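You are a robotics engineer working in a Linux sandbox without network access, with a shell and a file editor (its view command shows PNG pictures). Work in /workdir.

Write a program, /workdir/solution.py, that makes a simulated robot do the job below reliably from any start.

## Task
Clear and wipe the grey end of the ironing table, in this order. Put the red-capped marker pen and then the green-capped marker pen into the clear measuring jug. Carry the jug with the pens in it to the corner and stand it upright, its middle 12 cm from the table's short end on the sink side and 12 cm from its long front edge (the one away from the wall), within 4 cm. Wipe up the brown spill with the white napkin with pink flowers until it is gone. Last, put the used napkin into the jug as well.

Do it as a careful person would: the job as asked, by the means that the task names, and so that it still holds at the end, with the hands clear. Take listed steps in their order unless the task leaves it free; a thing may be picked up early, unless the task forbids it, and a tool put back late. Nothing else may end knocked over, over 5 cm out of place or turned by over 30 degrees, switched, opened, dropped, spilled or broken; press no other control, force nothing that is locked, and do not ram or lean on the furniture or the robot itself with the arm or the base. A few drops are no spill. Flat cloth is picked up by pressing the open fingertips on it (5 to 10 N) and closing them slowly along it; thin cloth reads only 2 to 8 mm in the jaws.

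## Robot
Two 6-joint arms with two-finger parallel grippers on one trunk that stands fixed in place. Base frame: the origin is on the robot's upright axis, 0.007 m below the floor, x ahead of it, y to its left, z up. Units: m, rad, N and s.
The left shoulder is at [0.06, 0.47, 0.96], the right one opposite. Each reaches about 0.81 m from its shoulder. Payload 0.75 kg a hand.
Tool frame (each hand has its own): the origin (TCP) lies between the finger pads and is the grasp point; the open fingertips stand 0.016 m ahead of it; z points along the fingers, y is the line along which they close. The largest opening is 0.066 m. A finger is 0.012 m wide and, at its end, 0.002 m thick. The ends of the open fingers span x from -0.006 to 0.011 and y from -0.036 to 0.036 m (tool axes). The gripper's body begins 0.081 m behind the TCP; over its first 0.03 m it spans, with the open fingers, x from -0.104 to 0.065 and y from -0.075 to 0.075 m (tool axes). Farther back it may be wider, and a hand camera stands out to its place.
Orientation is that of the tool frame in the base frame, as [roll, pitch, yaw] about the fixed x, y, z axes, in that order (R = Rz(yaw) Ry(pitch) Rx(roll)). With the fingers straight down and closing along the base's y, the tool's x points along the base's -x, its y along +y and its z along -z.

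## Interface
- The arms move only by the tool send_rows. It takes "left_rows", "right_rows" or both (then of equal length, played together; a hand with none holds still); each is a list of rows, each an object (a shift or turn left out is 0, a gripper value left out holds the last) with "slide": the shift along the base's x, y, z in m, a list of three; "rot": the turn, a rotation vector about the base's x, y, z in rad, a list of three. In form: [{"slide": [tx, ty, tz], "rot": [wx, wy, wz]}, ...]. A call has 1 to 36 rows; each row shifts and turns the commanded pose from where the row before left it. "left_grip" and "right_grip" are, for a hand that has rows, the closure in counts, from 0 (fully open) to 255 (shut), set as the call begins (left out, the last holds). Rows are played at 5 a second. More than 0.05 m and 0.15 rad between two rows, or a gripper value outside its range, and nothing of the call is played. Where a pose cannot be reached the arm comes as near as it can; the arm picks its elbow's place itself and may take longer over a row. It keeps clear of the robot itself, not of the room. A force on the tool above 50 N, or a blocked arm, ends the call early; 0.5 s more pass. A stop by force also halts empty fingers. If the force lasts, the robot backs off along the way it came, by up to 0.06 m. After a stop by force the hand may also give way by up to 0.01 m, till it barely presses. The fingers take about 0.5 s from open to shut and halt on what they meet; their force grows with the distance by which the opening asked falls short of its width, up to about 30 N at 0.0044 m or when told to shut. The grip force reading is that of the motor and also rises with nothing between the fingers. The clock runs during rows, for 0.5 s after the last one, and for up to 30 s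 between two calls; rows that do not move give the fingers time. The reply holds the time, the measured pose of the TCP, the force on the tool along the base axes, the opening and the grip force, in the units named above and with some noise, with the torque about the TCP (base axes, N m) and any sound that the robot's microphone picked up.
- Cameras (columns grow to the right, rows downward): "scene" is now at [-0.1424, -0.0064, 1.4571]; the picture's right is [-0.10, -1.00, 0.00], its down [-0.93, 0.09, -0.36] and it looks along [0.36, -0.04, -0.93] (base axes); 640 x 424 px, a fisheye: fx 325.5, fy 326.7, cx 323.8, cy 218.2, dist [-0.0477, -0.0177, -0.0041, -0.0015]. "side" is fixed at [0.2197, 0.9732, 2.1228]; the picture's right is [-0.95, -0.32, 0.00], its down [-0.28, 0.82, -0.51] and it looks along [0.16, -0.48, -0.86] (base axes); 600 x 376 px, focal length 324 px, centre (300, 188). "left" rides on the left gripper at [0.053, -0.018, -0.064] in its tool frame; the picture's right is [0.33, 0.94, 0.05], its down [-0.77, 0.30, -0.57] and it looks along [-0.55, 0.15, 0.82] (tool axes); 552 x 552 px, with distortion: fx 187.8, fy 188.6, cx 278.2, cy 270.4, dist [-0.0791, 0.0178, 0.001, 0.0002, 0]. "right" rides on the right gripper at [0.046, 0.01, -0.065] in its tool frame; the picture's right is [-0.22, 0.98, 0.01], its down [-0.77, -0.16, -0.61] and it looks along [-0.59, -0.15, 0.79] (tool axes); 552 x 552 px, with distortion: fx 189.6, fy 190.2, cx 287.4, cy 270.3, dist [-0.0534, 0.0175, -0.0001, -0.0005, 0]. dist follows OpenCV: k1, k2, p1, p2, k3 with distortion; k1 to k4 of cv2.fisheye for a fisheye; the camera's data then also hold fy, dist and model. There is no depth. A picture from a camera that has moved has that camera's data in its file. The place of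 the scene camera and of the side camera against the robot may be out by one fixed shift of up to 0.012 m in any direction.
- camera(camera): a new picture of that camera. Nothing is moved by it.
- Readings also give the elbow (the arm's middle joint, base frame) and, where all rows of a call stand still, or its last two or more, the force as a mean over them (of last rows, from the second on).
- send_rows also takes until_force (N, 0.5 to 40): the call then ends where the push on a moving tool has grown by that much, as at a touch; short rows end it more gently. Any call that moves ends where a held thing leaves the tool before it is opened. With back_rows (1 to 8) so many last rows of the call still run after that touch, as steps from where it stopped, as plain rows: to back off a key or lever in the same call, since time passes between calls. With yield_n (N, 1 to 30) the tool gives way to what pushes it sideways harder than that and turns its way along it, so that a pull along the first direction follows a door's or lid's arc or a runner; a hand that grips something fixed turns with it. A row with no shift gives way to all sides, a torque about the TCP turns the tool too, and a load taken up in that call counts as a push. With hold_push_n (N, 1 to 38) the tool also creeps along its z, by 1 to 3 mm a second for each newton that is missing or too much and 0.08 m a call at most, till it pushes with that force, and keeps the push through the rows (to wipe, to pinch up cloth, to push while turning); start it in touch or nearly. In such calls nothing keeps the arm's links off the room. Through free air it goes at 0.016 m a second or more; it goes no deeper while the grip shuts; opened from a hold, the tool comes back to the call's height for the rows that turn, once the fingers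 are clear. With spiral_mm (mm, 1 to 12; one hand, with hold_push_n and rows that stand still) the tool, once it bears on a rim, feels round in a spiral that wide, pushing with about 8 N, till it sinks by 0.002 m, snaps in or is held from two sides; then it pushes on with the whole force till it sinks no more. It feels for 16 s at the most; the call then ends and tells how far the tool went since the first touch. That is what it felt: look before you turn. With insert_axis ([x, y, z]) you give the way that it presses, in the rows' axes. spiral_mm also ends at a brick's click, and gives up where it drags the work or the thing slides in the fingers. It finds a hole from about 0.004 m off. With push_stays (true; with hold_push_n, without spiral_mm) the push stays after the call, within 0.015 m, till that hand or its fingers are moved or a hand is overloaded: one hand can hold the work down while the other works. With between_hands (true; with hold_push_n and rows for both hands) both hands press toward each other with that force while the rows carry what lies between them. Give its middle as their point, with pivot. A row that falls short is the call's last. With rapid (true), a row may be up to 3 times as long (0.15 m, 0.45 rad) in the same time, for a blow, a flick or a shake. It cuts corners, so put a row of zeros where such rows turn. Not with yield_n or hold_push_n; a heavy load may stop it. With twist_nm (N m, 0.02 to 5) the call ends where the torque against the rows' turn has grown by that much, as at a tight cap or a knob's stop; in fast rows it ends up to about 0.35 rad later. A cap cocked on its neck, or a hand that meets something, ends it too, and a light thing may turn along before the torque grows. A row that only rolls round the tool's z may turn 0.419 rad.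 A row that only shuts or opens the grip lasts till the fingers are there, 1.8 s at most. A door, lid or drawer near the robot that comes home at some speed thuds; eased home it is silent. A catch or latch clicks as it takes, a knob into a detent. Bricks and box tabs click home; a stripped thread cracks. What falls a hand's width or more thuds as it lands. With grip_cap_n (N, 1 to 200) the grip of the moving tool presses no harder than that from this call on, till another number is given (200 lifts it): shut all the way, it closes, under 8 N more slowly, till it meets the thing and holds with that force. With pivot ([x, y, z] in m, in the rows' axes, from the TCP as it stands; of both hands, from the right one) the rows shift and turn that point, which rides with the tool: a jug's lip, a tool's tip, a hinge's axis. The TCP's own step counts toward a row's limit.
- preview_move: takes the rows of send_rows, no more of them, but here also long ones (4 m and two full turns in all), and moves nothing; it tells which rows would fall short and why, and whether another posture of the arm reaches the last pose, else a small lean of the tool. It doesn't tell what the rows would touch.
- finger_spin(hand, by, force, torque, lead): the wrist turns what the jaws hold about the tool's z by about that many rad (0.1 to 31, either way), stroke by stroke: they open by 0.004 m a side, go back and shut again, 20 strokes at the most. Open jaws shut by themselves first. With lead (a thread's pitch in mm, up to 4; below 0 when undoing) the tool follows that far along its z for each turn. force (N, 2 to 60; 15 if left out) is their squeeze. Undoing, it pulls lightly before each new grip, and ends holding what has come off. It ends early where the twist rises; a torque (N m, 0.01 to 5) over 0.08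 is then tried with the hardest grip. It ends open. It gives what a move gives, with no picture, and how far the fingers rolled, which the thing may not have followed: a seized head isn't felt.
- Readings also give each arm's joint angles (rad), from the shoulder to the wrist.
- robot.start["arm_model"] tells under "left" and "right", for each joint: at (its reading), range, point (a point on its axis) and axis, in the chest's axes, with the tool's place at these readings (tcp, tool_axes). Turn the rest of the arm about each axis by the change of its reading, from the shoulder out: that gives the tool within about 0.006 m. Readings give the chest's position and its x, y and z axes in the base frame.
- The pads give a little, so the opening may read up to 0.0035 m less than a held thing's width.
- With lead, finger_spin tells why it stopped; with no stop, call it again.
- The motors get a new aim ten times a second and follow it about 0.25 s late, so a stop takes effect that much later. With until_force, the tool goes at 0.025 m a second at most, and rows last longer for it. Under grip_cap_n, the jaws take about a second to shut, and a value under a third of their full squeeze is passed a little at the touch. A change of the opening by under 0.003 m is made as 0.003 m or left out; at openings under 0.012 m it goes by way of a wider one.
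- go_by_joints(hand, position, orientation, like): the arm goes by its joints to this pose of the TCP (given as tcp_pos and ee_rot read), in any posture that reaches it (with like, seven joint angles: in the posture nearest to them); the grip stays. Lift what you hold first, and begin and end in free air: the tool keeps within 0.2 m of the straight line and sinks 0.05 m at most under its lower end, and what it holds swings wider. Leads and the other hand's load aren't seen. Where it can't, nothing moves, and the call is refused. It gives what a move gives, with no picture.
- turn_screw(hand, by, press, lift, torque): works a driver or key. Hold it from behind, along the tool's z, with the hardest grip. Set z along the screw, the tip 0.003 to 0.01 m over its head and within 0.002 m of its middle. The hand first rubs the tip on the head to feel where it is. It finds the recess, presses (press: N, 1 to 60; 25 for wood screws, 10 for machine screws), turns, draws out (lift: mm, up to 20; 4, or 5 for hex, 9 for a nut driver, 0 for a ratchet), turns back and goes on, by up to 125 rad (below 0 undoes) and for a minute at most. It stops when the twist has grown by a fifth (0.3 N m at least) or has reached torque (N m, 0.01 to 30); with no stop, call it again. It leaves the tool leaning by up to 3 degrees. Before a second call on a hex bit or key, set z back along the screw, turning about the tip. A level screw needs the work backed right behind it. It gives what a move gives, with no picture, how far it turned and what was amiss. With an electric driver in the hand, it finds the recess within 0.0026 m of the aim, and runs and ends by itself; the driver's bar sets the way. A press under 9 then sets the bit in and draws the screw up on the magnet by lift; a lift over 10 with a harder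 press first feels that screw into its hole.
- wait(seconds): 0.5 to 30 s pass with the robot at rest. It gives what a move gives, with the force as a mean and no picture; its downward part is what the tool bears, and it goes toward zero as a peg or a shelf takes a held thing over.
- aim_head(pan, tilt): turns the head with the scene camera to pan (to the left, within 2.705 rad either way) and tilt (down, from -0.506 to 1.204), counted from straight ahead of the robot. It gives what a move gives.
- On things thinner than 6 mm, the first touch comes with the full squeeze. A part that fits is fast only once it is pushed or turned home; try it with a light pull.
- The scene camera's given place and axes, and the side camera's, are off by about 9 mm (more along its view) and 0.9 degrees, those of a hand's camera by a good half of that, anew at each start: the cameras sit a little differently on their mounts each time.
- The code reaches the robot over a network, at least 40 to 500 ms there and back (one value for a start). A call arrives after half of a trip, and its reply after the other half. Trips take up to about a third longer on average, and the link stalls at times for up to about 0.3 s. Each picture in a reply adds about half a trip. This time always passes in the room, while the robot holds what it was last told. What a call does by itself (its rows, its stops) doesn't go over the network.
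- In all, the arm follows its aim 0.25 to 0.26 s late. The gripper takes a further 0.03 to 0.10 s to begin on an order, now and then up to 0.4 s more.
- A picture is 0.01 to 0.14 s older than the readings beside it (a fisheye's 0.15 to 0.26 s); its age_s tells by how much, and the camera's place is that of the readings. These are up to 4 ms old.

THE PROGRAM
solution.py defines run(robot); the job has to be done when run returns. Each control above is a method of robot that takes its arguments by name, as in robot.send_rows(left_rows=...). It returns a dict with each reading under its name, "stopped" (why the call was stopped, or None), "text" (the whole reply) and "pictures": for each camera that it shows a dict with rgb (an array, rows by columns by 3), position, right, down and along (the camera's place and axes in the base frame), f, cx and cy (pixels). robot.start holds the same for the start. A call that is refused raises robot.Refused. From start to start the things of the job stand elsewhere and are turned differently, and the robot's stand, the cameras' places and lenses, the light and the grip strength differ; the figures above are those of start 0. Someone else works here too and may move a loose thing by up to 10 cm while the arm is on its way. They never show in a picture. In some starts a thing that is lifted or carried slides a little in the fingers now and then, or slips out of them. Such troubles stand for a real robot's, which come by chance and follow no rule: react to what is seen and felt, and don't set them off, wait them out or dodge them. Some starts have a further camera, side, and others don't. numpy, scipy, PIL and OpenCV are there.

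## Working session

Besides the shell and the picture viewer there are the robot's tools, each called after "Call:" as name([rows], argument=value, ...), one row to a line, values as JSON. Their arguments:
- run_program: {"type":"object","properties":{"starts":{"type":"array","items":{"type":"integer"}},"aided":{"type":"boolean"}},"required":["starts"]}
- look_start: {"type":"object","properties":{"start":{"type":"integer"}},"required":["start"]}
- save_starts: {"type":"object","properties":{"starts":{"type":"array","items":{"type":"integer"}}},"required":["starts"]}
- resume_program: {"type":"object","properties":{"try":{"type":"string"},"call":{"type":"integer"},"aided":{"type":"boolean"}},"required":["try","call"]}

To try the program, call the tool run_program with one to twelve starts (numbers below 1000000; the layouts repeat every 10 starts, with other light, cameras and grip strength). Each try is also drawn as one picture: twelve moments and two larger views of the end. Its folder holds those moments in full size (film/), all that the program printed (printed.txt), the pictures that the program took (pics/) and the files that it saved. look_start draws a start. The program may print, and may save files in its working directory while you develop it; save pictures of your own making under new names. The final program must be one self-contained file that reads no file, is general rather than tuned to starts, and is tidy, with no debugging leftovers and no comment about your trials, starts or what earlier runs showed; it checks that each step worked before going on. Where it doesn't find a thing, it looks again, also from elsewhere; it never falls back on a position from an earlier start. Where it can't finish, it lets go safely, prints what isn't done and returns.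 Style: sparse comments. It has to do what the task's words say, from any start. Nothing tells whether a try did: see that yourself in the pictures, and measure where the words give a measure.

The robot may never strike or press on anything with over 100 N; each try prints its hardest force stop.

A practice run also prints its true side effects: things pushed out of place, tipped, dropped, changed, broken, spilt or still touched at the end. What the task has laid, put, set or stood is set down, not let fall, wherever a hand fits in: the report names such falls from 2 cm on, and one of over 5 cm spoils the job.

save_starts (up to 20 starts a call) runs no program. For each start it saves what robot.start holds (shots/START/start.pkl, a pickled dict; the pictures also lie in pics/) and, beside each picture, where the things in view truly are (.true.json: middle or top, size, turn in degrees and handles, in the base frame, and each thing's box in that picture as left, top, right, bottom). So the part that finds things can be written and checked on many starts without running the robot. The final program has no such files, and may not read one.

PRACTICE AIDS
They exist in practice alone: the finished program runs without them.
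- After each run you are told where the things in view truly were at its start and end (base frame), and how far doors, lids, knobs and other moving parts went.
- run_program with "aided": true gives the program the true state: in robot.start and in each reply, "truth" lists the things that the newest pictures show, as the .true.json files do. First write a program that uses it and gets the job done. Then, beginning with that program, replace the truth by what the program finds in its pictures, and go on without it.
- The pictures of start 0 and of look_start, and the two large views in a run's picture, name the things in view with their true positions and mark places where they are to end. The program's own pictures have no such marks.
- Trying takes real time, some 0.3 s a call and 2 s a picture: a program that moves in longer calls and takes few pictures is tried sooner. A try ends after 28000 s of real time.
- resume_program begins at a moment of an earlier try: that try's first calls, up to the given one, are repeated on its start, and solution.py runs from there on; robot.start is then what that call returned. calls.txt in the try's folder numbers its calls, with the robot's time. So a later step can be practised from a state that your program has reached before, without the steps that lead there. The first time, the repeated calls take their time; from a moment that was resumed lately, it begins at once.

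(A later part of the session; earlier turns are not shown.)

```bash
cd /workdir && sed -n 1081,1380p solution.py
```

```text
        p = jug.ring(angle, 1 - 0.016 / jug.height) - 0.001 * heading(angle)
        poses = [carried((p, R), jug.place, jug.place + s * (goal - jug.place) + z * UP, s * turn)
                 for s, z in ((0, 0), (0, 0.06), (0.33, 0.04), (0.67, 0.04), (1, 0.06), (1, 0))]
        slack = np.min([self.chain.slack(*pose) for pose in poses], 0)
        rolls = np.array([self.chain.joints(*pose)[:, 5] for pose in poses])
        from_handle = abs(wrap(angle - jug.yaw))
        slack[(abs(np.diff(rolls, axis=0)).max(0) > 2) | (from_handle < 0.7) | (from_handle > 2.3)] = -1
        facing = np.cos(jug.yaw + turn - bearing(away_from - goal))
        merit = -0.8 * abs(tilt) - 0.1 * abs(turn) - 0.5 * np.maximum(facing, -0.2)
        handle = jug.points()[gap(jug.points(), jug.foot) > 0.5 * jug.height]
        k = self.best(merit, slack, lambda k: self.room(p[k], R[k], width, handle, contents), 0.015)
        return p[k], R[k], turn[k]

    def cloth_pinch(self, cloth, others):
        """Both fingertips level on the cloth, as near to its middle as the arm reaches."""
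        spots, tree = cloth.points[::max(1, len(cloth.points) // 500)], cKDTree(cloth.points)
        which, swing, tilt = choices(range(len(spots)), (-0.8, -0.4, 0, 0.4, 0.8), np.linspace(0, 0.7, 8))
        spots = spots[which.astype(int)]
        R = pointing(self.chain.azimuth(spots) + swing, tilt)
        p = spots + (self.table.corner[2] - spots[:, 2] + tip_drop(R, OPEN))[:, None] * UP
        around = [0.04 * R[:, :, 1], -0.04 * R[:, :, 1], *0.025 * heading(self.AROUND[::9])]
        off_cloth = np.max([tree.query(spots + d)[0] for d in around], 0)
        merit = -20 * gap(spots, cloth.middle) - tilt**2 - 0.2 * abs(swing) - 60 * np.maximum(off_cloth - 0.003, 0)
        slack = np.minimum(self.chain.slack(p, R), self.chain.slack(p + 0.03 * UP, R)) - 0.02
        slack[self.table.inset(spots) < 0.04] = -1
        k = self.best(merit, slack, lambda k: self.room(p[k], R[k], OPEN, others), 0.015)
        return p[k], R[k]

    def cloth_slide(self, p, R, way, others):
        """Where the pressing hand ends when it draws the cloth along this way, righting itself as it comes."""
        share, righting, swing = choices(np.linspace(0, 1, 6), np.linspace(0, 0.5, 6), np.linspace(-0.4, 0.4, 5))

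        def poses(done):
            turns = about("z", done * swing) @ R @ about("y", done * righting)
            return p + done * share[:, None] * way + (tip_drop(turns, OPEN) - tip_drop(R, OPEN))[:, None] * UP, turns

        stages = poses(0.5), poses(1)
        margin = min(0.01, self.room(p, R, OPEN, others) / 2)
        k = self.best(2 * share - righting - abs(swing), self.chain.slack(*stages[1]),
                      lambda k: min(self.room(q[k], turns[k], OPEN, others) for q, turns in stages) - margin, 0.008)
        return stages[1][0][k], stages[1][1][k]

    def peek(self, view, points, height, others):
        """A pose over the bare table at this height from which the points fall into the free part of this view."""
        angle, distance, roll = choices(self.AROUND[::2], np.linspace(0.04, 0.34, 7), np.linspace(-1.2, 1.2, 5))
        p = at_height(points.mean(0), height) + distance[:, None] * heading(angle)
        R = pointing(self.chain.azimuth(p), PEEK_TILT, roll)
        at, facing = view.tool
        uv = view.pixels(at + (points[::len(points) // 100 + 1] - p[:, None]) @ R @ facing.T)
        shown = ramp(lookup(cv2.distanceTransform(view.free, cv2.DIST_L2, 3), uv), 0, 20).mean(1)
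        bare = np.minimum(self.table.inset(p), cKDTree(np.vstack([self.clutter, others])[:, :2]).query(p[:, :2])[0])
        merit = shown - 0.8 * distance - 0.1 * abs(roll) - 10 * np.maximum(0.05 - bare, 0)
        k = self.best(merit, self.chain.slack(p, R), lambda k: 1, 1)
        return p[k], R[k]

    def strokes(self, stain, jug):
        """Poses that come in from the side away from the jug and go to and fro over the stain, where there is room."""
        middle, wall = stain.middle, jug.points()
        along = heading(bearing(jug.foot - middle))
        axes = np.array([along, np.cross(UP, along)])
        extent = (stain.points - middle) @ axes.T
        (back, right), (ahead, left) = extent.min(0) - (0.025, 0.005), extent.max(0) + (0.015, 0.005)
        lanes = np.linspace(right, left, int(np.ceil((left - right) / 0.035)) + 1)
        turns = [(back - 0.03, 0), (ahead, 0)]
        for n, lane in enumerate(lanes):
            turns += [(ahead, lane), (back, lane)][::(-1)**n]
        turns.append((-turns[-1][0] / 2, 0))
        track = middle + np.vstack([np.linspace(a, b, int(norm(np.subtract(b, a)) / 0.018) + 1, endpoint=False)
                                    for a, b in zip(turns, turns[1:])]) @ axes
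        swing, tilt, roll = choices(np.linspace(-1.6, 1.6, 9), np.linspace(0, 0.6, 5), np.linspace(-1.6, 1.6, 9))
        R = pointing(self.chain.azimuth(middle) + swing, tilt, roll)
        to_tcp = tip_drop(R, 0)[:, None] * UP - TIP * R[:, :, 2] * (1, 1, 0)
        home = middle - 0.03 * along - 0.02 * self.table.to_wall
        outline = track[(track @ heading(self.AROUND[::4]).T).argmax(0)]

        def drawn_in(spot, k):
            for q in np.linspace(spot, home, int(gap(spot, home) / 0.006) + 2):
                if self.chain.slack(q + to_tcp[k], R[k]) >= 0 and self.room(q + to_tcp[k], R[k], 0.004, wall) > 0.018:
                    return q
            return None

        best, least = None, np.inf
        effort = 0.012 * tilt + 0.001 * abs(roll) + 0.0005 * abs(swing)
        for k in np.argsort(effort):
            cost = effort[k]
            for spot in [home, *outline]:
                q = drawn_in(spot, k) if cost < least else None
                cost += np.inf if q is None else gap(q, spot) / len(outline)
            if cost < least:
                best, least = k, cost
        if best is None:
            raise Trouble("the hand has no room at the spill")
        spots = [q for q in (drawn_in(spot, best) for spot in track) if q is not None]
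        return [(q + to_tcp[best], R[best]) for q in spots]

    def stuffing(self, jug, width):
        """The hand deep in the jug's mouth."""
        depth, tilt, roll = choices(self.DEPTHS, (0, 0.2), np.linspace(-1.6, 1.6, 9))
        p, R = jug.top - depth[:, None] * UP, pointing(self.chain.azimuth(jug.foot), tilt, roll)
        slack, wall = np.minimum(self.chain.slack(p, R), self.chain.slack(p + 0.08 * UP, R)), jug.points()
        k = self.best(20 * depth - tilt - 0.1 * abs(roll), slack, lambda k: self.room(p[k], R[k], width, wall), 0.01)
        return p[k], R[k]

    def folding(self, jug, width, side):
        """The fingertips just over the rim on this side, the same hand deep in the jug's mouth, and its turn."""
        depth, swing, tilt, roll = choices(self.DEPTHS, (-0.3, 0, 0.3), np.linspace(-0.3, 0.3, 5), (0, np.pi))
        R = pointing(bearing(side) + np.pi / 2 + swing, tilt, roll)
        p = jug.top + (jug.radius() - 0.003) * side + (tip_drop(R, OPEN) + 0.007)[:, None] * UP
        end, wall = jug.top - depth[:, None] * UP, jug.points()
        slack = np.min([self.chain.slack(q, R) for q in (p + 0.05 * UP, p, end)], 0)
        k = self.best(20 * depth - abs(tilt) - abs(swing), slack, lambda k: self.room(end[k], R[k], width, wall), 0.01)
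        return p[k], end[k], R[k]


def carried(pose, start, end, turn):
    """The hand's pose once what it holds has gone from start to end and turned about the upright."""
    swing = about("z", turn)
    return end + turned(swing, pose[0] - start), swing @ pose[1]


# ---------------------------------------------------------------- the job

# Viewpoints over the table: azimuth from the napkin's, distance from the shoulder, tilt, roll, side tilt.
FIRST_VIEWS = [(-0.4, 0.42, 0.1, -0.3, 0.3), (-0.05, 0.56, 0.3, 0.0, 0.1), (0.15, 0.40, 0.2, 0.0, 0.0),
               (0.55, 0.48, 0.2, 0.0, -0.35)]
CLOSER_VIEWS = [(0.42, 0.52, 0.45, 0.0, -0.4), (0.36, 0.49, 0.1, -1.6, -0.5), (0.5, 0.5, 0.45, -2.4, -0.45),
                (0.3, 0.6, 0.6, -2.4, 0.1), (-0.24, 0.52, 0.25, -0.8, -0.4), (-0.05, 0.6, 0.55, 0.8, -0.3),
                (0.2, 0.56, 0.35, 2.4, 0.4), (-0.35, 0.47, 0.4, 1.6, 0.45)]
# Places of the table to search, from its end and its front, with tilt, roll and side tilt.
SEARCH_VIEWS = [((0.5, 0.25), 0.3, 0.0, 0.1), ((0.3, 0.3), 0.4, 0.0, 0.0), ((0.08, 0.25), 0.3, 0.0, -0.1),
                ((0.15, 0.35), 0.6, -2.4, 0.0), ((0.35, 0.2), 0.5, -2.4, 0.0)]
MOUTH_VIEWS = [(0.1, 0.0, -0.4), (-0.15, 0.0, 0.0), (0.1, 0.0, 0.4)]
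NAMES = {"red": "red pen", "green": "green pen"}
CLEAR = 0.23
CLOTH_CLEAR = 0.36
CLOTH_RELEASE = 0.018
TUCK_WIDTH = 0.01
MOST_TUCKS = 5


class Job:
    def __init__(self, robot):
        self.robot, self.arm = robot, Arm(robot)
        self.chain = self.arm.chain
        self.table = self.palette = self.planner = self.taken = self.taken_from = self.jug_height = None
        self.things = {}
        self.contents = np.zeros((0, 3))
        self.hang = 0.0

    @property
    def jug(self):
        return self.things["jug"]

    def height(self, over_table):
        return self.table.corner[2] + over_table

    def carry_out(self, step):
        """Does a step, with one fresh attempt from empty hands if it fails."""
        try:
            step()
        except (Trouble, self.robot.Refused):
            self.withdraw()
            self.locate_missing()
            step()

    # ------------------------------------------------------------ looking

    def napkin_azimuth(self):
        for park in (None, -0.6, 1.6):
            if park is not None:
                self.arm.move((self.chain.shoulder + 0.25 * heading(park) + 0.2 * UP, pointing(park)))
            for pan in (0.8, 1.4, 0.2):
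                self.robot.aim_head(pan=pan, tilt=0.6)
                view = View(self.robot.camera(camera="scene")["pictures"]["scene"])
                spot = spot_napkin(view, self.chain.shoulder - 0.18 * UP)
                if spot is not None:
                    return self.chain.azimuth(spot)
        raise Trouble("the table with the napkin is not in sight")

    def survey(self):
        """Looks the table over from many sides, which also calibrates the arm."""
        azimuth, shoulder, views = self.napkin_azimuth(), self.chain.shoulder, []
        centre, over = shoulder + 0.62 * heading(azimuth) - 0.18 * UP, 0.32
        for plan, swing in ((FIRST_VIEWS, 0), (CLOSER_VIEWS, 0), (FIRST_VIEWS, -0.2), (CLOSER_VIEWS, -0.12)):
            for off, distance, *turn in plan:
                p = at_height(shoulder + distance * heading(azimuth + swing + off), centre[2] + over)
                views.append(self.arm.look_from(p, pointing(azimuth + swing + off, *turn)))
            top, marks = level(self.chain, views, calibrate(self.chain, views, centre), centre)
            if top is None:
                continue
            centre[2], over = top, 0.27
            if len(views) > len(FIRST_VIEWS) and self.map_table(views, centre):
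                break
        else:
            raise Trouble("the table's corner was not found")
        for name in ("red", "green", "jug", "napkin", "spill"):
            self.things[name] = self.find(name, views, self.table.point(0.28, 0.25), 0.42)
        known = [one.points if isinstance(one, Patch) else one.points() for one in self.things.values() if one]
        clutter = find_clutter(views, self.palette, self.table, np.vstack([self.table.corner, *known]), marks)
        self.planner = Planner(self.chain, self.table, clutter)
        self.locate_missing()
        self.jug_height = self.jug.height

    def map_table(self, views, centre):
        table, _ = find_table(views, centre, self.chain.shoulder)
        top = table and level(self.chain, views, cover_marks(views, table), table.point(0.28, 0.16))[0]
        if top is None:
            return False
        self.table, grey = find_table(views, at_height(centre, top), self.chain.shoulder)
        self.palette = Palette(grey)
        return self.table is not None

    def find(self, name, views, around, reach):
        around = at_height(around, self.height(0))
        if name == "jug":
            search = around, reach, self.jug_height
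            return (JugFinder(views).find(*search)
                    or JugFinder([view.without(self.palette.folds(view), 1) for view in views]).find(*search))
        if name == "napkin":
            return find_napkin(views, self.palette, self.table, around, reach + 0.13)
        if name == "spill":
            return find_spill(views, self.palette, self.table, around, reach)
        return find_pen(views, self.palette, name, around, reach)

    def view_of(self, target, over_table, tilt, roll=0.0, side=0.0):
        R = pointing(self.chain.azimuth(target), tilt, roll, side)
        p = target + R[:, 2] * (self.height(over_table) - target[2]) / R[2, 2]
        self.arm.travel(p, R, self.height(CLEAR))
        return self.arm.look()

    def close_views(self, name):
        middle = self.things[name].middle
        if name == "jug":
            return [self.view_of(self.jug.top, self.jug.height + 0.09, 0.1, 0.0, side) for side in (-0.3, 0.3)]
        if name == "napkin":
            return [self.view_of(middle, CLEAR, 0.65, -2.4, 0.1), self.view_of(middle, CLEAR, 0.5, -1.2, -0.15)]
        return [self.view_of(middle, CLEAR, 0.25, 0.0, side) for side in (-0.15, 0.15)]

    def locate(self, name):
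        """Looks at a thing where it was last seen; if it is gone, looks the table over for it."""
        for _ in range(4):
            if self.things[name] is None:
                views = [self.view_of(self.table.point(*spot), 0.3, *turn) for spot, *turn in SEARCH_VIEWS]
                self.things[name] = self.find(name, views, self.table.point(0.3, 0.25), 0.45)
            last = self.things[name]
            if last is not None:
                views = self.close_views(name)
                found = self.things[name] = self.find(name, views, last.middle, 0.2)
                if found is not None and gap(found.middle, last.middle) < (0.15 if name == "napkin" else 0.025):
                    return views
        raise Trouble(f"the {NAMES.get(name, name)} was not found")

    def locate_missing(self):
        for name, thing in self.things.items():
            if thing is None:
                self.locate(name)

    # ------------------------------------------------------------ letting go

    def release(self, width, rise):
        if self.taken and not self.arm.holds:
            print(f"The fingers have lost the {self.taken}; looking for it.")
        self.arm.grip(width, rest=3)
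        self.taken = self.taken_from = None
        p, R = self.arm.target
        self.arm.move(self.chain.nearest(p + rise * UP, R), step=0.015)
        self.arm.grip(OPEN)

    def withdraw(self):
        """Puts back what the hand holds and lifts it clear."""
        if self.taken and self.arm.holds:
            p, R = self.taken_from
            self.arm.travel(p + 0.03 * UP, R, max(p[2] + 0.05, self.arm.pose[0][2]), step=0.02)
            self.arm.touch_down(p[2])
            self.release(self.arm.width + 0.02, 0.07)
        if self.table is not None:
            p, R = self.arm.pose
            self.arm.travel(at_height(p, self.height(0.28)), R, self.height(0.28))

    # ------------------------------------------------------------ pens

    def put_pen(self, colour):
        for _ in range(7):
            held = self.take_pen(colour)
            if held is None:
                continue
            self.lower_pen(held)
            self.release(2 * held.radius + 0.008, 0.08)
            views = [self.arm.look()] + self.locate("jug")
            self.contents, colours = find_contents(views, self.palette, self.jug)
            if colour in colours:
                del self.things[colour]
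                return
        raise Trouble(f"the {NAMES[colour]} does not stay in the fingers")

    def take_pen(self, colour):
        """Returns the pen as it lies in the hand, or None."""
        arm, before = self.arm, None
        for _ in range(4):
            views, pen = self.locate(colour), self.things[colour]
```

```bash
cd /workdir && sed -n 1381,1664p solution.py
```

```text
            others = [self.jug]
            for other in set(NAMES) & set(self.things) - {colour}:
                self.things[other] = self.find(other, views, self.things[other].middle, 0.2) or self.things[other]
                others.append(self.things[other])
            width = 2 * pen.radius + 0.022
            p, R, pen = self.planner.pen_grasp(pen, width, np.vstack([thing.points() for thing in others]))
            arm.travel(p + 0.05 * UP, R, self.height(CLEAR))
            if pen_in_place(arm.look(), self.palette, colour, self.things[colour]) or unmoved(pen, before):
                break
            before = pen
        arm.grip(width)
        arm.steer(p + 0.018 * UP, R, 0.003)
        arm.steer(p + 0.006 * UP, R, tries=1)
        arm.touch_down(p[2])
        arm.ease()
        arm.grip(width - 0.012)
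        arm.close()
        self.taken, self.taken_from = NAMES[colour], (p, R)
        held = pen.seen_from(*arm.pose)
        held.middle[1] = held.axis[1] = 0
        arm.shift(0.06 * UP, step=0.015)
        if pen.radius < arm.width < 3 * pen.radius:
            return held
        self.withdraw()
        self.release(width, 0)
        return None

    def lower_pen(self, held):
        """Stands the held pen in the jug; ends early if it slips out."""
        arm = self.arm

        def look():
            at, facing = arm.pose
            return arm.look().hide(at + held.points(0.003) @ facing.T)

        doubted = None
        for attempt in range(6):
            jug = self.jug
            p, R = self.planner.pen_drop(held, jug, 2 * held.radius + 0.008, self.contents)
            over = p + (jug.height + 0.02) * UP
            arm.travel(over, R, over[2] + 0.02)
            for rise in (None, 0.05):
                if rise and arm.holds:
                    arm.move((p + rise * UP, R), step=0.015, rest=1)
                if not arm.holds:
                    return
                if not (unmoved(jug, doubted) or JugFinder([look()]).confirms(jug)):
                    break
            else:
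                if arm.steer(p + 0.025 * UP, R, 0.003, tries=2):
                    arm.steer(p, R, tries=1)
                return
            views = []
            for side in (-0.04, 0.04):
                back = R[:, 2] * (over[2] - jug.foot[2]) / R[2, 2] + (side * (1 + attempt)) * R[:, 1]
                arm.travel(at_height(jug.foot + back, over[2] + 0.02), R, over[2] + 0.02)
                views.append(look())
            found = self.find("jug", views, jug.foot, 0.25)
            if found is not None:
                self.contents = self.contents + found.foot - jug.foot
                self.things["jug"], doubted = found, jug
        raise Trouble("the jug was not found")

    # ------------------------------------------------------------ the jug

    def place_jug(self, within=0.012):
        goal = self.table.point(0.12, 0.12)
        for attempt in range(7):
            if gap(self.jug.place, goal) < within + 0.002 * attempt:
                return
            self.carry_jug(goal)
            views = self.locate("jug")
            self.contents, _ = find_contents(views, self.palette, self.jug)
        raise Trouble("the jug does not stay in the fingers")

    def carry_jug(self, goal):
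        arm, jug, width = self.arm, self.jug, 0.024
        p, R, turn = self.planner.jug_carry(jug, goal, width, self.contents, self.things["spill"].middle)
        arm.travel(p + 0.06 * UP, R, self.height(CLEAR))
        if not JugFinder([arm.look()]).confirms(jug):
            return
        arm.grip(width)
        arm.steer(p + 0.042 * UP, R, 0.003)
        arm.steer(p, R, 0.003, tries=2)
        arm.close()
        grasp = arm.pose
        self.taken, self.taken_from = "jug", grasp
        shares = np.linspace(0, 1, 3 + int(max(gap(goal, jug.place) / 0.014, abs(turn) / 0.08)))
        way = [carried(grasp, jug.place, jug.place + s * (goal - jug.place) + 0.042 * UP, s * turn) for s in shares]
        p, R = carried(grasp, jug.place, goal, turn)
        if (arm.holds and arm.shift(0.05 * UP, step=0.012) and arm.play(way, rest=1)
                and arm.move((p + 0.025 * UP, R), step=0.01) and arm.steer(p + 0.012 * UP, R, tries=1)):
            arm.touch_down(p[2])
        elif arm.holds:
            arm.touch_down(grasp[0][2])
        at, facing = arm.pose
        turn = logm(facing @ grasp[1].T)[2]
        foot = at + about("z", turn) @ (jug.foot - grasp[0])
        self.things["jug"] = Jug(at_height(foot, jug.foot[2]), jug.height, jug.yaw + turn)
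        self.release(width, 0.085)

    # ------------------------------------------------------------ the napkin

    def take_napkin(self):
        """Pinches the napkin by its middle, after sliding it nearer if that is out of reach."""
        arm, before, slides = self.arm, None, 0
        for _ in range(8):
            self.release(OPEN, 0.03)
            self.locate("napkin")
            napkin = self.things["napkin"]
            p, R = self.planner.cloth_pinch(napkin, self.jug.points())
            arm.travel(p + 0.06 * UP, R, self.height(CLEAR))
            if not (napkin_in_place(arm.look(), self.palette, napkin) or unmoved(napkin, before)):
                before = napkin
                continue
            arm.move((p + 0.025 * UP, R), step=0.015)
            arm.steer(p + 0.008 * UP, R, tries=1)
            arm.touch_down(p[2] + 0.002)
            aim, facing = arm.target
            short = (napkin.middle - p) @ self.table.to_wall
            if short > 0.045 and slides < 2:
                way = -min(short - 0.02, 0.08) * self.table.to_wall
                end, turn = self.planner.cloth_slide(p, R, way, self.jug.points())
                arm.move((aim + end - p, facing @ R.T @ turn), step=0.012, turn=0.06)
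                slides += 1
                continue
            for width in np.linspace(OPEN, 0, 6)[1:-1]:
                if not arm.grip(width):
                    arm.move((aim, facing), step=0.012)
            arm.close()
            crumpled = gap(napkin.points, napkin.middle).mean() < 0.075
            self.hang = max(0.3 if crumpled else 0.19, gap(napkin.points, p).max())
            self.taken, self.taken_from = "napkin", (p, R)
            if arm.holds and arm.shift(0.06 * UP, step=0.015) and arm.holds:
                return
        raise Trouble("the napkin does not stay in the fingers")

    def look_past_napkin(self, points):
        """A view of these points through the part of the picture that the held napkin leaves free."""
        def look():
            view = self.arm.look()
            return view.without(self.palette.folds(view), 4)

        height, at = self.height(CLOTH_CLEAR), self.arm.pose[0]
        if at[2] < height - 0.05:
            self.arm.travel(at_height(at, height), pointing(self.chain.azimuth(at), PEEK_TILT), self.height(CLEAR))
        self.arm.travel(*self.planner.peek(look(), points, height, self.jug.points()), height)
        return look()

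    def check_jug(self):
        """Makes sure of the jug's place with the napkin in the hand; lays the napkin down if that fails."""
        if not self.arm.holds:
            return
        views, jug = [], self.jug
        for aside in (0, 0, 0.07 * self.table.to_wall, -0.07 * self.table.to_sink):
            views.append(self.look_past_napkin(jug.points() + aside))
            if JugFinder(views[-1:]).confirms(jug):
                self.things["jug"] = jug
                return
            views[-1].settle()
            jug = self.find("jug", views, self.jug.foot, 0.2) or jug
        self.withdraw()
        self.locate("jug")

    def drops_left(self):
        """What is still brown of the spill, and whether all of its place could be seen."""
        views = []
        spots = unseen = self.spill_area()
        for _ in range(3):
            views.append(self.look_past_napkin(unseen))
            drops, unseen = find_drops(views, self.palette, spots)
            if len(unseen) < 0.03 * len(views) * len(spots):
                return drops, True
        return drops, False

    def spill_area(self):
        spill = self.things["spill"]
        spots = Grid(spill.middle, 0.12, 0.002).points.reshape(-1, 3)
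        return spots[(cKDTree(spill.points).query(spots)[0] < 0.03) & (gap(spots, self.jug.foot) > self.jug.radius())]

    def wipe(self):
        arm, stain = self.arm, self.things["spill"]
        for attempt in range(6):
            if not arm.holds:
                self.take_napkin()
            if attempt == 0:
                self.check_jug()
            strokes = self.planner.strokes(stain, self.jug)
            p, R = strokes[0]
            if (arm.holds and arm.travel(p + 0.2 * UP, R, self.height(CLOTH_CLEAR))
                    and arm.move((p + 0.014 * UP, R), step=0.02)):
                arm.touch_down(p[2] + 0.004)
                lead = arm.target[0] - p
                arm.play([(q + lead, R) for q, _ in strokes])
            if not arm.holds:
                continue
            drops, all_seen = self.drops_left()
            if len(drops) > 8 * attempt + 5:
                stain = Patch(drops)
            elif all_seen or attempt >= 2:
                return
        raise Trouble("some of the spill remains")

    def stow_napkin(self):
        for attempt in range(5):
            if not self.arm.holds:
                self.take_napkin()
            if attempt == 0:
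                self.check_jug()
            if self.arm.holds:
                self.lower_napkin()
            if self.tuck_in():
                return
        raise Trouble("the napkin does not stay in the jug")

    def lower_napkin(self):
        """Lowers the napkin in small circles, which draws its corners in over the rim."""
        arm, jug = self.arm, self.jug
        p, R = self.planner.stuffing(jug, CLOTH_RELEASE)
        heights = np.arange(self.hang + 0.015, 0.075, -0.0025)
        angles = 0.55 * np.arange(len(heights))
        radii = 0.65 * jug.radius() * np.minimum(angles, angles[::-1]).clip(0, 1)
        tilts = np.interp(heights, (0.2, 0.38), (0.5, 1.3))[:, None] * heading(self.chain.azimuth(p) - np.pi / 2)
        circling = [self.chain.nearest(*pose) for pose in
                    zip(jug.top + heights[:, None] * UP + radii[:, None] * heading(angles), expm(tilts) @ R)]
        if (arm.travel(*circling[0], circling[0][0][2]) and arm.move(*circling)
                and arm.move((jug.top + 0.03 * UP, R), (p + 0.025 * UP, R), step=0.015)):
            arm.steer(p, R, tries=1)
        self.release(CLOTH_RELEASE, 0.12)

    def tuck_in(self):
        """Folds into the jug what hangs out of it; False if the napkin is not in there."""
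        for tucks in range(MOST_TUCKS + 1):
            views = [self.view_of(self.jug.top, self.jug.height + 0.13, *turn) for turn in MOUTH_VIEWS]
            jug = self.things["jug"] = self.find("jug", views, self.jug.foot, 0.15) or self.jug
            filling, ways = find_folds(views, self.palette, jug)
            if filling < 0.1 or len(ways) <= tucks + 1 or tucks == MOST_TUCKS:
                return filling >= 0.1
            self.tuck(ways[(ways @ ways.T > 0.85).sum(1).argmax()])

    def tuck(self, side):
        """Pinches what stands over the rim on this side and folds it down into the middle."""
        arm = self.arm
        p, end, R = self.planner.folding(self.jug, TUCK_WIDTH, side)
        arm.travel(p + 0.06 * UP, R, p[2] + 0.08)
        arm.steer(p + 0.03 * UP, R, 0.003)
        arm.steer(p + 0.006 * UP, R, tries=1)
        arm.steer(p, R, tries=1)
        arm.grip(OPEN / 2)
        arm.close()
        arm.move((at_height(end, p[2] + 0.01), R), step=0.01)
        arm.steer(at_height(end, p[2] - 0.015), R, tries=1)
        arm.touch_down(end[2], 0.01, round((arm.pose[0][2] - end[2]) / 0.01))
        self.release(min(arm.width, 0.01) + TUCK_WIDTH, 0.12)

    def check_result(self):
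        self.locate("jug")
        self.place_jug(within=0.018)
        view = self.view_of(self.things["spill"].middle, 0.28, 0.1)
        if len(find_drops([view], self.palette, self.spill_area())[0]) > 50:
            raise Trouble("some of the spill remains")


def unmoved(thing, before):
    return before is not None and gap(thing.middle, before.middle) < 0.008


def run(robot):
    job = Job(robot)
    steps = [("looking the table over", job.survey),
             ("putting the red pen into the jug", lambda: job.put_pen("red")),
             ("putting the green pen into the jug", lambda: job.put_pen("green")),
             ("standing the jug at the corner", job.place_jug),
             ("wiping up the spill", job.wipe),
             ("putting the napkin into the jug", job.stow_napkin),
             ("confirming the jug's place and the clean table", job.check_result)]
    while steps:
        try:
            job.carry_out(steps[0][1])
        except Exception as trouble:
            print(f"Stopped: {trouble}. Not done: {'; '.join(name for name, _ in steps)}.")
            break
        steps.pop(0)
    job.withdraw()
```

Call:
run_program(starts=[2050,2051,2052,2053,2054,2055,2056,2057,2058,2059], aided=false)

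```text
start 2050: the program ran to its end; ended at 406 s after 195 calls; force stops 0; side effects: none; picture: runs/023_start2050/film.png
truly, at the start (base frame, m): marker pen middle [0.552, 0.609, 0.763], turned 153.0 degrees; measuring jug middle [0.417, 0.865, 0.821], turned -51.0 degrees; marker pen middle [0.605, 0.69, 0.763], turned 152.0 degrees; grey table corner top [0.457, 0.706, 0.755], turned -51.0 degrees; flowered napkin middle [0.754, 0.829, 0.755], its own corners [[0.557, 0.841, 0.755], [0.727, 0.646, 0.756], [0.932, 0.814, 0.755], [0.762, 1.009, 0.755]], 100% lying open; lint roller middle [0.61, -0.519, 0.857], turned -31.0 degrees; grimy old sponge middle [0.634, -0.671, 0.847]; small brass cash box key middle [0.414, -0.825, 0.861], turned -51.0 degrees; cash box lock middle [0.43, -0.84, 0.86], turned to -0.0 degrees (shut 0.0, open 90.0)
truly, at the end (base frame, m): marker pen middle [0.501, 0.62, 0.808], turned 111.0 degrees; measuring jug middle [0.516, 0.609, 0.821], turned -44.0 degrees; marker pen middle [0.521, 0.632, 0.812], turned 123.0 degrees; grey table corner top [0.457, 0.706, 0.755], turned -51.0 degrees; flowered napkin middle [0.511, 0.61, 0.827], its own corners [[0.462, 0.617, 0.776], [0.521, 0.574, 0.816], [0.553, 0.632, 0.885], [0.515, 0.659, 0.794]], 12% lying open; lint roller middle [0.61, -0.519, 0.857], turned -31.0 degrees; grimy old sponge middle [0.634, -0.671, 0.847]; small brass cash box key middle [0.414, -0.825, 0.861], turned -51.0 degrees; folded teal batik headscarf middle [0.624, 1.065, 0.866], its own corners [[0.471, 1.072, 0.866], [0.475, 1.068, 0.868], [0.478, 1.07, 0.87], [0.481, 1.076, 0.87]], 27% lying open; folded brown cloth middle [0.617, 1.07, 0.859], its own corners [[0.45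, 1.074, 0.86], [0.456, 1.071, 0.861], [0.459, 1.073, 0.863], [0.461, 1.08, 0.864]], 27% lying open; folded blue jersey middle [0.584, 1.078, 0.837]; cash box lock middle [0.43, -0.84, 0.86], turned to -0.0 degrees (shut 0.0, open 90.0); folded white shirt middle [0.587, 1.085, 0.799]; folded beige trousers middle [0.59, 1.072, 0.768]
truly, parts that move: cash box lock turns from 0 (shut) to 90 (open) degrees: -0 at the start, -0 to -0 on the way, -0 at the end; left brass key turns from -60 (shut) to 60 (open) degrees: -60 at the start, -60 to -60 on the way, -60 at the end; right brass key turns from -60 (shut) to 60 (open) degrees: -60 at the start, -60 to -60 on the way, -60 at the end

start 2051: the program ran to its end; ended at 346 s after 180 calls; force stops 0; side effects: none; picture: runs/023_start2051/film.png
truly, at the start (base frame, m): marker pen middle [0.442, 0.667, 0.755], turned 142.0 degrees; measuring jug middle [0.235, 0.878, 0.818], turned -52.0 degrees; marker pen middle [0.446, 0.752, 0.755], turned -11.0 degrees; grey table corner top [0.291, 0.736, 0.746], turned -40.0 degrees; flowered napkin middle [0.557, 0.918, 0.747], its own corners [[0.36, 0.889, 0.747], [0.568, 0.732, 0.747], [0.735, 0.94, 0.747], [0.527, 1.096, 0.747]], 100% lying open; lint roller middle [0.694, -0.434, 0.848], turned -20.0 degrees; cash box lock middle [0.581, -0.786, 0.853], turned to -0.0 degrees (shut 0.0, open 90.0); grimy old sponge middle [0.749, -0.579, 0.838]
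truly, at the end (base frame, m): marker pen middle [0.337, 0.677, 0.812], turned -60.0 degrees; measuring jug middle [0.366, 0.649, 0.818], turned -52.0 degrees; marker pen middle [0.353, 0.659, 0.805], turned 170.0 degrees; grey table corner top [0.291, 0.736, 0.746], turned -40.0 degrees; flowered napkin middle [0.372, 0.664, 0.812], its own corners [[0.385, 0.677, 0.751], [0.403, 0.666, 0.785], [0.382, 0.616, 0.827], [0.393, 0.673, 0.75]], 12% lying open; lint roller middle [0.694, -0.434, 0.848], turned -20.0 degrees; folded teal batik headscarf middle [0.38, 1.122, 0.857], its own corners [[0.228, 1.097, 0.858], [0.233, 1.094, 0.86], [0.236, 1.097, 0.861], [0.237, 1.103, 0.862]], 27% lying open; folded brown cloth middle [0.372, 1.126, 0.851], its own corners [[0.208, 1.096, 0.851], [0.214, 1.093, 0.853], [0.217, 1.096, 0.855], [0.218, 1.103, 0.856]], 27% lying open; folded blue jersey middle [0.338, 1.127, 0.828]; grimy old sponge middle [0.749, -0.579, 0.838]; folded white shirt middle [0.34, 1.135, 0.79]; folded beige trousers middle [0.345, 1.123, 0.759]
truly, parts that move: cash box lock turns from 0 (shut) to 90 (open) degrees: -0 at the start, -0 to -0 on the way, -0 at the end; right brass key turns from -60 (shut) to 60 (open) degrees: -60 at the start, -60 to -60 on the way, -60 at the end; left brass key turns from -60 (shut) to 60 (open) degrees: -60 at the start, -60 to -60 on the way, -60 at the end

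start 2052: the program ran to its end; ended at 377 s after 222 calls; force stops 0; side effects: none; picture: runs/023_start2052/film.png
truly, at the start (base frame, m): marker pen middle [0.509, 0.711, 0.825], turned 164.0 degrees; measuring jug middle [0.288, 1.013, 0.897], turned -152.0 degrees; marker pen middle [0.562, 0.805, 0.825], turned 146.0 degrees; grey table corner top [0.376, 0.834, 0.815], turned -49.0 degrees; flowered napkin middle [0.694, 0.985, 0.816], its own corners [[0.477, 0.987, 0.816], [0.675, 0.783, 0.816], [0.89, 0.978, 0.816], [0.693, 1.182, 0.816]], 100% lying open; lint roller middle [0.61, -0.497, 0.928], turned -29.0 degrees; small brass cash box key middle [0.404, -0.832, 0.937], turned -49.0 degrees
truly, at the end (base frame, m): marker pen middle [0.451, 0.749, 0.895], turned 112.0 degrees; measuring jug middle [0.435, 0.708, 0.897], turned -153.0 degrees; marker pen middle [0.46, 0.712, 0.879], turned 34.0 degrees; grey table corner top [0.376, 0.834, 0.815], turned -49.0 degrees; flowered napkin middle [0.452, 0.717, 0.901], its own corners [[0.411, 0.717, 0.82], [0.48, 0.673, 0.82], [0.47, 0.771, 0.954], [0.478, 0.747, 0.828]], 14% lying open; folded teal batik headscarf middle [0.539, 1.235, 0.936], its own corners [[0.371, 1.234, 0.937], [0.376, 1.23, 0.939], [0.379, 1.233, 0.941], [0.382, 1.239, 0.942]], 27% lying open; lint roller middle [0.61, -0.497, 0.928], turned -29.0 degrees; folded brown cloth middle [0.531, 1.241, 0.929], its own corners [[0.348, 1.236, 0.93], [0.355, 1.232, 0.932], [0.358, 1.235, 0.934], [0.361, 1.242, 0.935]], 26% lying open; folded blue jersey middle [0.494, 1.248, 0.905]; small brass cash box key middle [0.404, -0.832, 0.937], turned -49.0 degrees
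truly, parts that move: left brass key turns from -60 (shut) to 60 (open) degrees: -60 at the start, -60 to -60 on the way, -60 at the end; right brass key turns from -60 (shut) to 60 (open) degrees: -60 at the start, -60 to -60 on the way, -60 at the end

start 2053: the program ran to its end; ended at 335 s after 198 calls; force stops 0; side effects: none; picture: runs/023_start2053/film.png
truly, at the start (base frame, m): marker pen middle [0.5, 0.582, 0.837], turned 99.0 degrees; measuring jug middle [0.274, 0.881, 0.908], turned -171.0 degrees; marker pen middle [0.525, 0.664, 0.837], turned -49.0 degrees; grey table corner top [0.347, 0.719, 0.827], turned -50.0 degrees; flowered napkin middle [0.672, 0.864, 0.828], its own corners [[0.453, 0.872, 0.828], [0.648, 0.661, 0.828], [0.869, 0.853, 0.828], [0.675, 1.064, 0.828]], 100% lying open; lint roller middle [0.554, -0.629, 0.941], turned -30.0 degrees
truly, at the end (base frame, m): marker pen middle [0.402, 0.622, 0.904], turned -74.0 degrees; measuring jug middle [0.399, 0.59, 0.908], turned -143.0 degrees; marker pen middle [0.406, 0.596, 0.893], turned -24.0 degrees; grey table corner top [0.347, 0.719, 0.827], turned -50.0 degrees; flowered napkin middle [0.422, 0.59, 0.89], its own corners [[0.454, 0.587, 0.854], [0.449, 0.563, 0.839], [0.448, 0.553, 0.937], [0.427, 0.589, 0.845]], 9% lying open; lint roller middle [0.554, -0.629, 0.941], turned -30.0 degrees; folded teal batik headscarf middle [0.52, 1.12, 0.949], its own corners [[0.351, 1.123, 0.95], [0.356, 1.119, 0.952], [0.36, 1.121, 0.954], [0.363, 1.128, 0.955]], 27% lying open; folded brown cloth middle [0.513, 1.126, 0.942], its own corners [[0.329, 1.125, 0.943], [0.335, 1.121, 0.945], [0.338, 1.124, 0.947], [0.341, 1.132, 0.948]], 26%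 lying open; folded blue jersey middle [0.476, 1.134, 0.917]
truly, parts that move: left brass key turns from -60 (shut) to 60 (open) degrees: -60 at the start, -60 to -60 on the way, -60 at the end; right brass key turns from -60 (shut) to 60 (open) degrees: -60 at the start, -60 to -60 on the way, -60 at the end

start 2054: the program ran to its end; ended at 319 s after 182 calls; force stops 0; side effects: none; picture: runs/023_start2054/film.png
truly, at the start (base frame, m): marker pen middle [0.454, 0.637, 0.772], turned -37.0 degrees; measuring jug middle [0.259, 0.897, 0.834], turned -44.0 degrees; marker pen middle [0.516, 0.707, 0.772], turned 127.0 degrees; grey table corner top [0.321, 0.743, 0.764], turned -44.0 degrees; flowered napkin middle [0.603, 0.905, 0.764], its own corners [[0.403, 0.892, 0.764], [0.6, 0.718, 0.765], [0.785, 0.914, 0.764], [0.587, 1.088, 0.764]], 100% lying open
truly, at the end (base frame, m): marker pen middle [0.373, 0.646, 0.823], turned -77.0 degrees; measuring jug middle [0.394, 0.641, 0.834], turned -48.0 degrees; marker pen middle [0.386, 0.662, 0.818], turned 142.0 degrees; grey table corner top [0.321, 0.743, 0.764], turned -44.0 degrees; flowered napkin middle [0.389, 0.654, 0.839], its own corners [[0.411, 0.661, 0.785], [0.385, 0.649, 0.814], [0.43, 0.648, 0.791], [0.418, 0.642, 0.79]], 12% lying open; folded teal batik headscarf middle [0.441, 1.126, 0.876], its own corners [[0.286, 1.112, 0.877], [0.291, 1.109, 0.879], [0.294, 1.111, 0.88], [0.296, 1.118, 0.881]], 27% lying open; folded brown cloth middle [0.433, 1.13, 0.87], its own corners [[0.265, 1.112, 0.87], [0.271, 1.109, 0.872], [0.274, 1.112, 0.874], [0.276, 1.119, 0.875]], 27% lying open; folded blue jersey middle [0.399, 1.134, 0.847]; folded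 white shirt middle [0.401, 1.141, 0.809]; folded beige trousers middle [0.406, 1.129, 0.777]
truly, parts that move: left brass key turns from -60 (shut) to 60 (open) degrees: -60 at the start, -60 to -60 on the way, -60 at the end; right brass key turns from -60 (shut) to 60 (open) degrees: -60 at the start, -60 to -60 on the way, -60 at the end; spray nozzle turns from 0 (shut) to 90 (open) degrees: 90 at the start, 90 to 90 on the way, 90 at the end

start 2055: the program ran to its end; ended at 370 s after 197 calls; force stops 0; side effects: none; picture: runs/023_start2055/film.png
truly, at the start (base frame, m): marker pen middle [0.485, 0.73, 0.762], turned -42.0 degrees; measuring jug middle [0.308, 0.941, 0.825], turned -42.0 degrees; marker pen middle [0.53, 0.806, 0.762], turned -158.0 degrees; grey table corner top [0.373, 0.792, 0.753], turned -42.0 degrees; flowered napkin middle [0.646, 0.963, 0.754], its own corners [[0.449, 0.942, 0.754], [0.65, 0.777, 0.754], [0.825, 0.977, 0.754], [0.624, 1.142, 0.754]], 100% lying open
truly, at the end (base frame, m): marker pen middle [0.428, 0.732, 0.819], turned -174.0 degrees; measuring jug middle [0.452, 0.7, 0.825], turned -38.0 degrees; marker pen middle [0.45, 0.729, 0.816], turned 143.0 degrees; grey table corner top [0.373, 0.792, 0.753], turned -42.0 degrees; flowered napkin middle [0.445, 0.706, 0.805], its own corners [[0.404, 0.681, 0.758], [0.48, 0.69, 0.758], [0.448, 0.725, 0.866], [0.487, 0.717, 0.765]], 12% lying open; folded teal batik headscarf middle [0.478, 1.174, 0.865], its own corners [[0.326, 1.155, 0.865], [0.331, 1.152, 0.867], [0.334, 1.155, 0.869], [0.335, 1.161, 0.87]], 27% lying open; folded brown cloth middle [0.471, 1.178, 0.858], its own corners [[0.305, 1.155, 0.859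], [0.312, 1.152, 0.86], [0.314, 1.155, 0.862], [0.316, 1.162, 0.863]], 27% lying open; folded blue jersey middle [0.437, 1.181, 0.836]; folded white shirt middle [0.439, 1.188, 0.798]; folded beige trousers middle [0.444, 1.176, 0.767]
truly, parts that move: right brass key turns from -60 (shut) to 60 (open) degrees: -60 at the start, -60 to -60 on the way, -60 at the end; left brass key turns from -60 (shut) to 60 (open) degrees: -60 at the start, -60 to -60 on the way, -60 at the end

start 2056: the program ran to its end; ended at 397 s after 197 calls; force stops 0; side effects: none; picture: runs/023_start2056/film.png
truly, at the start (base frame, m): marker pen middle [0.558, 0.724, 0.746], turned -15.0 degrees; measuring jug middle [0.319, 0.93, 0.804], turned -142.0 degrees; marker pen middle [0.579, 0.787, 0.746], turned -39.0 degrees; grey table corner top [0.419, 0.783, 0.738], turned -39.0 degrees; flowered napkin middle [0.676, 0.964, 0.738], its own corners [[0.485, 0.933, 0.738], [0.69, 0.783, 0.739], [0.849, 0.988, 0.738], [0.645, 1.137, 0.738]], 100% lying open; small brass cash box key middle [0.7, -0.681, 0.845], turned -39.0 degrees
truly, at the end (base frame, m): marker pen middle [0.498, 0.725, 0.791], turned -155.0 degrees; measuring jug middle [0.488, 0.699, 0.804], turned -138.0 degrees; marker pen middle [0.489, 0.707, 0.791], turned -58.0 degrees; grey table corner top [0.419, 0.783, 0.738], turned -39.0 degrees; flowered napkin middle [0.495, 0.707, 0.803], its own corners [[0.5, 0.703, 0.742], [0.468, 0.684, 0.742], [0.521, 0.725, 0.812], [0.519, 0.726, 0.819]], 12% lying open; folded teal batik headscarf middle [0.501, 1.161, 0.847], its own corners [[0.354, 1.134, 0.847], [0.359, 1.132, 0.849], [0.361, 1.134, 0.85], [0.363, 1.14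, 0.851]], 27% lying open; folded brown cloth middle [0.493, 1.164, 0.84], its own corners [[0.334, 1.132, 0.841], [0.34, 1.13, 0.842], [0.342, 1.133, 0.844], [0.343, 1.14, 0.845]], 27% lying open; folded blue jersey middle [0.46, 1.165, 0.818]; right brass key middle [0.211, 1.049, 0.739], turned to -60.0 degrees (shut -60.0, open 60.0); small brass cash box key middle [0.7, -0.681, 0.845], turned -39.0 degrees; folded white shirt middle [0.462, 1.172, 0.781]; folded beige trousers middle [0.467, 1.16, 0.751]; left brass key middle [0.183, 1.06, 0.739], turned to -60.0 degrees (shut -60.0, open 60.0); bunch of keys middle [0.189, 1.083, 0.741], turned -89.0 degrees
truly, parts that move: right brass key turns from -60 (shut) to 60 (open) degrees: -60 at the start, -60 to -60 on the way, -60 at the end; left brass key turns from -60 (shut) to 60 (open) degrees: -60 at the start, -60 to -60 on the way, -60 at the end

start 2057: the program ran to its end; ended at 325 s after 180 calls; force stops 0; side effects: none; picture: runs/023_start2057/film.png
truly, at the start (base frame, m): marker pen middle [0.477, 0.626, 0.739], turned -45.0 degrees; measuring jug middle [0.258, 0.898, 0.804], turned 133.0 degrees; marker pen middle [0.5, 0.732, 0.739], turned 157.0 degrees; grey table corner top [0.352, 0.73, 0.73], turned -43.0 degrees; flowered napkin middle [0.623, 0.89, 0.731], its own corners [[0.43, 0.875, 0.731], [0.622, 0.709, 0.731], [0.798, 0.9, 0.731], [0.606, 1.066, 0.731]], 100% lying open; lint roller middle [0.668, -0.436, 0.831], turned -23.0 degrees; grimy old sponge middle [0.712, -0.581, 0.821]; cash box lid middle [0.584, -0.822, 0.881], turned to -0.0 degrees (shut 0.0, open 105.0)
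truly, at the end (base frame, m): marker pen middle [0.415, 0.657, 0.792], turned 68.0 degrees; measuring jug middle [0.414, 0.643, 0.804], turned -159.0 degrees; marker pen middle [0.422, 0.641, 0.791], turned 165.0 degrees; grey table corner top [0.352, 0.73, 0.73], turned -43.0 degrees; flowered napkin middle [0.434, 0.637, 0.796], its own corners [[0.439, 0.69, 0.829], [0.387, 0.625, 0.744], [0.46, 0.614, 0.746], [0.474, 0.666, 0.749]], 13% lying open; lint roller middle [0.668, -0.436, 0.831], turned -23.0 degrees; folded teal batik headscarf middle [0.464, 1.101, 0.839], its own corners [[0.315, 1.087, 0.84], [0.32, 1.084, 0.841], [0.323, 1.086, 0.843], [0.324, 1.092, 0.844]], 27% lying open; folded brown cloth middle [0.457, 1.105, 0.833], its own corners [[0.295, 1.087, 0.833], [0.301, 1.084, 0.835], [0.304, 1.086, 0.837], [0.305, 1.093, 0.838]], 27% lying open; grimy old sponge middle [0.712, -0.581, 0.821]; folded blue jersey middle [0.424, 1.109, 0.811]; folded white shirt middle [0.426, 1.116, 0.774]; cash box lid middle [0.584, -0.822, 0.881], turned to -0.0 degrees (shut 0.0, open 105.0); folded beige trousers middle [0.431, 1.104, 0.743]; left brass key middle [0.182, 1.061, 0.732], turned to -60.0 degrees (shut -60.0, open 60.0)
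truly, parts that move: cash box lid turns from 0 (shut) to 105 (open) degrees: -0 at the start, -0 to -0 on the way, -0 at the end; left brass key turns from -60 (shut) to 60 (open) degrees: -60 at the start, -60 to -60 on the way, -60 at the end; right brass key turns from -60 (shut) to 60 (open) degrees: -60 at the start, -60 to -60 on the way, -60 at the end

start 2058: the program ran to its end; ended at 313 s after 182 calls; force stops 0; side effects: none; picture: runs/023_start2058/film.png
truly, at the start (base frame, m): marker pen middle [0.485, 0.602, 0.743], turned -58.0 degrees; measuring jug middle [0.288, 0.862, 0.803], turned -81.0 degrees; marker pen middle [0.531, 0.671, 0.743], turned -22.0 degrees; grey table corner top [0.353, 0.699, 0.734], turned -49.0 degrees; flowered napkin middle [0.641, 0.836, 0.735], its own corners [[0.445, 0.838, 0.735], [0.624, 0.653, 0.735], [0.818, 0.83, 0.735], [0.639, 1.014, 0.735]], 100% lying open
truly, at the end (base frame, m): marker pen middle [0.422, 0.631, 0.796], turned 9.0 degrees; measuring jug middle [0.418, 0.601, 0.803], turned -82.0 degrees; marker pen middle [0.407, 0.615, 0.79], turned -71.0 degrees; grey table corner top [0.353, 0.699, 0.734], turned -49.0 degrees; flowered napkin middle [0.413, 0.612, 0.795], its own corners [[0.388, 0.586, 0.739], [0.404, 0.571, 0.742], [0.433, 0.571, 0.788], [0.426, 0.666, 0.837]], 14% lying open; folded teal batik headscarf middle [0.5, 1.062, 0.844], its own corners [[0.348, 1.061, 0.845], [0.353, 1.058, 0.846], [0.356, 1.06, 0.848], [0.358, 1.066, 0.849]], 27% lying open; folded brown cloth middle [0.492, 1.067, 0.838], its own corners [[0.328, 1.063, 0.838], [0.334, 1.06, 0.84], [0.336, 1.062, 0.842], [0.339, 1.069, 0.843]], 27% lying open; folded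 blue jersey middle [0.46, 1.073, 0.816]; folded white shirt middle [0.462, 1.081, 0.778]; folded beige trousers middle [0.466, 1.068, 0.748]; left brass key middle [0.226, 1.046, 0.736], turned to -60.0 degrees (shut -60.0, open 60.0); bunch of keys middle [0.202, 1.051, 0.738], turned 4.0 degrees
truly, parts that move: left brass key turns from -60 (shut) to 60 (open) degrees: -60 at the start, -60 to -60 on the way, -60 at the end; right brass key turns from -60 (shut) to 60 (open) degrees: -60 at the start, -60 to -60 on the way, -60 at the end

start 2059: the program ran to its end; ended at 402 s after 251 calls; force stops 0; side effects: none; picture: runs/023_start2059/film.png
truly, at the start (base frame, m): marker pen middle [0.394, 0.719, 0.837], turned 164.0 degrees; measuring jug middle [0.205, 0.953, 0.907], turned -44.0 degrees; marker pen middle [0.466, 0.788, 0.837], turned -61.0 degrees; grey table corner top [0.274, 0.785, 0.828], turned -44.0 degrees; flowered napkin middle [0.582, 0.966, 0.828], its own corners [[0.362, 0.95, 0.828], [0.581, 0.76, 0.829], [0.781, 0.977, 0.828], [0.563, 1.166, 0.828]], 100% lying open; lint roller middle [0.631, -0.541, 0.939], turned -24.0 degrees
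truly, at the end (base frame, m): marker pen middle [0.352, 0.689, 0.892], turned 141.0 degrees; measuring jug middle [0.358, 0.66, 0.907], turned -53.0 degrees; marker pen middle [0.357, 0.668, 0.892], turned 39.0 degrees; grey table corner top [0.274, 0.785, 0.828], turned -44.0 degrees; flowered napkin middle [0.336, 0.664, 0.911], its own corners [[0.308, 0.717, 0.999], [0.398, 0.655, 0.878], [0.336, 0.648, 0.975], [0.297, 0.663, 0.848]], 12% lying open; folded teal batik headscarf middle [0.403, 1.206, 0.95], its own corners [[0.233, 1.19, 0.951], [0.238, 1.187, 0.953], [0.242, 1.189, 0.955], [0.244, 1.196, 0.956]], 27% lying open; folded brown cloth middle [0.394, 1.211, 0.943], its own corners [[0.21, 1.19, 0.944], [0.217, 1.187, 0.946], [0.22, 1.189, 0.948], [0.222, 1.197, 0.949]], 26% lying open; folded blue jersey middle [0.357, 1.215, 0.918]; lint roller middle [0.631, -0.541, 0.939], turned -24.0 degrees
truly, parts that move: right brass key turns from -60 (shut) to 60 (open) degrees: -60 at the start, -60 to -60 on the way, -60 at the end; left brass key turns from -60 (shut) to 60 (open) degrees: -60 at the start, -60 to -60 on the way, -60 at the end
```

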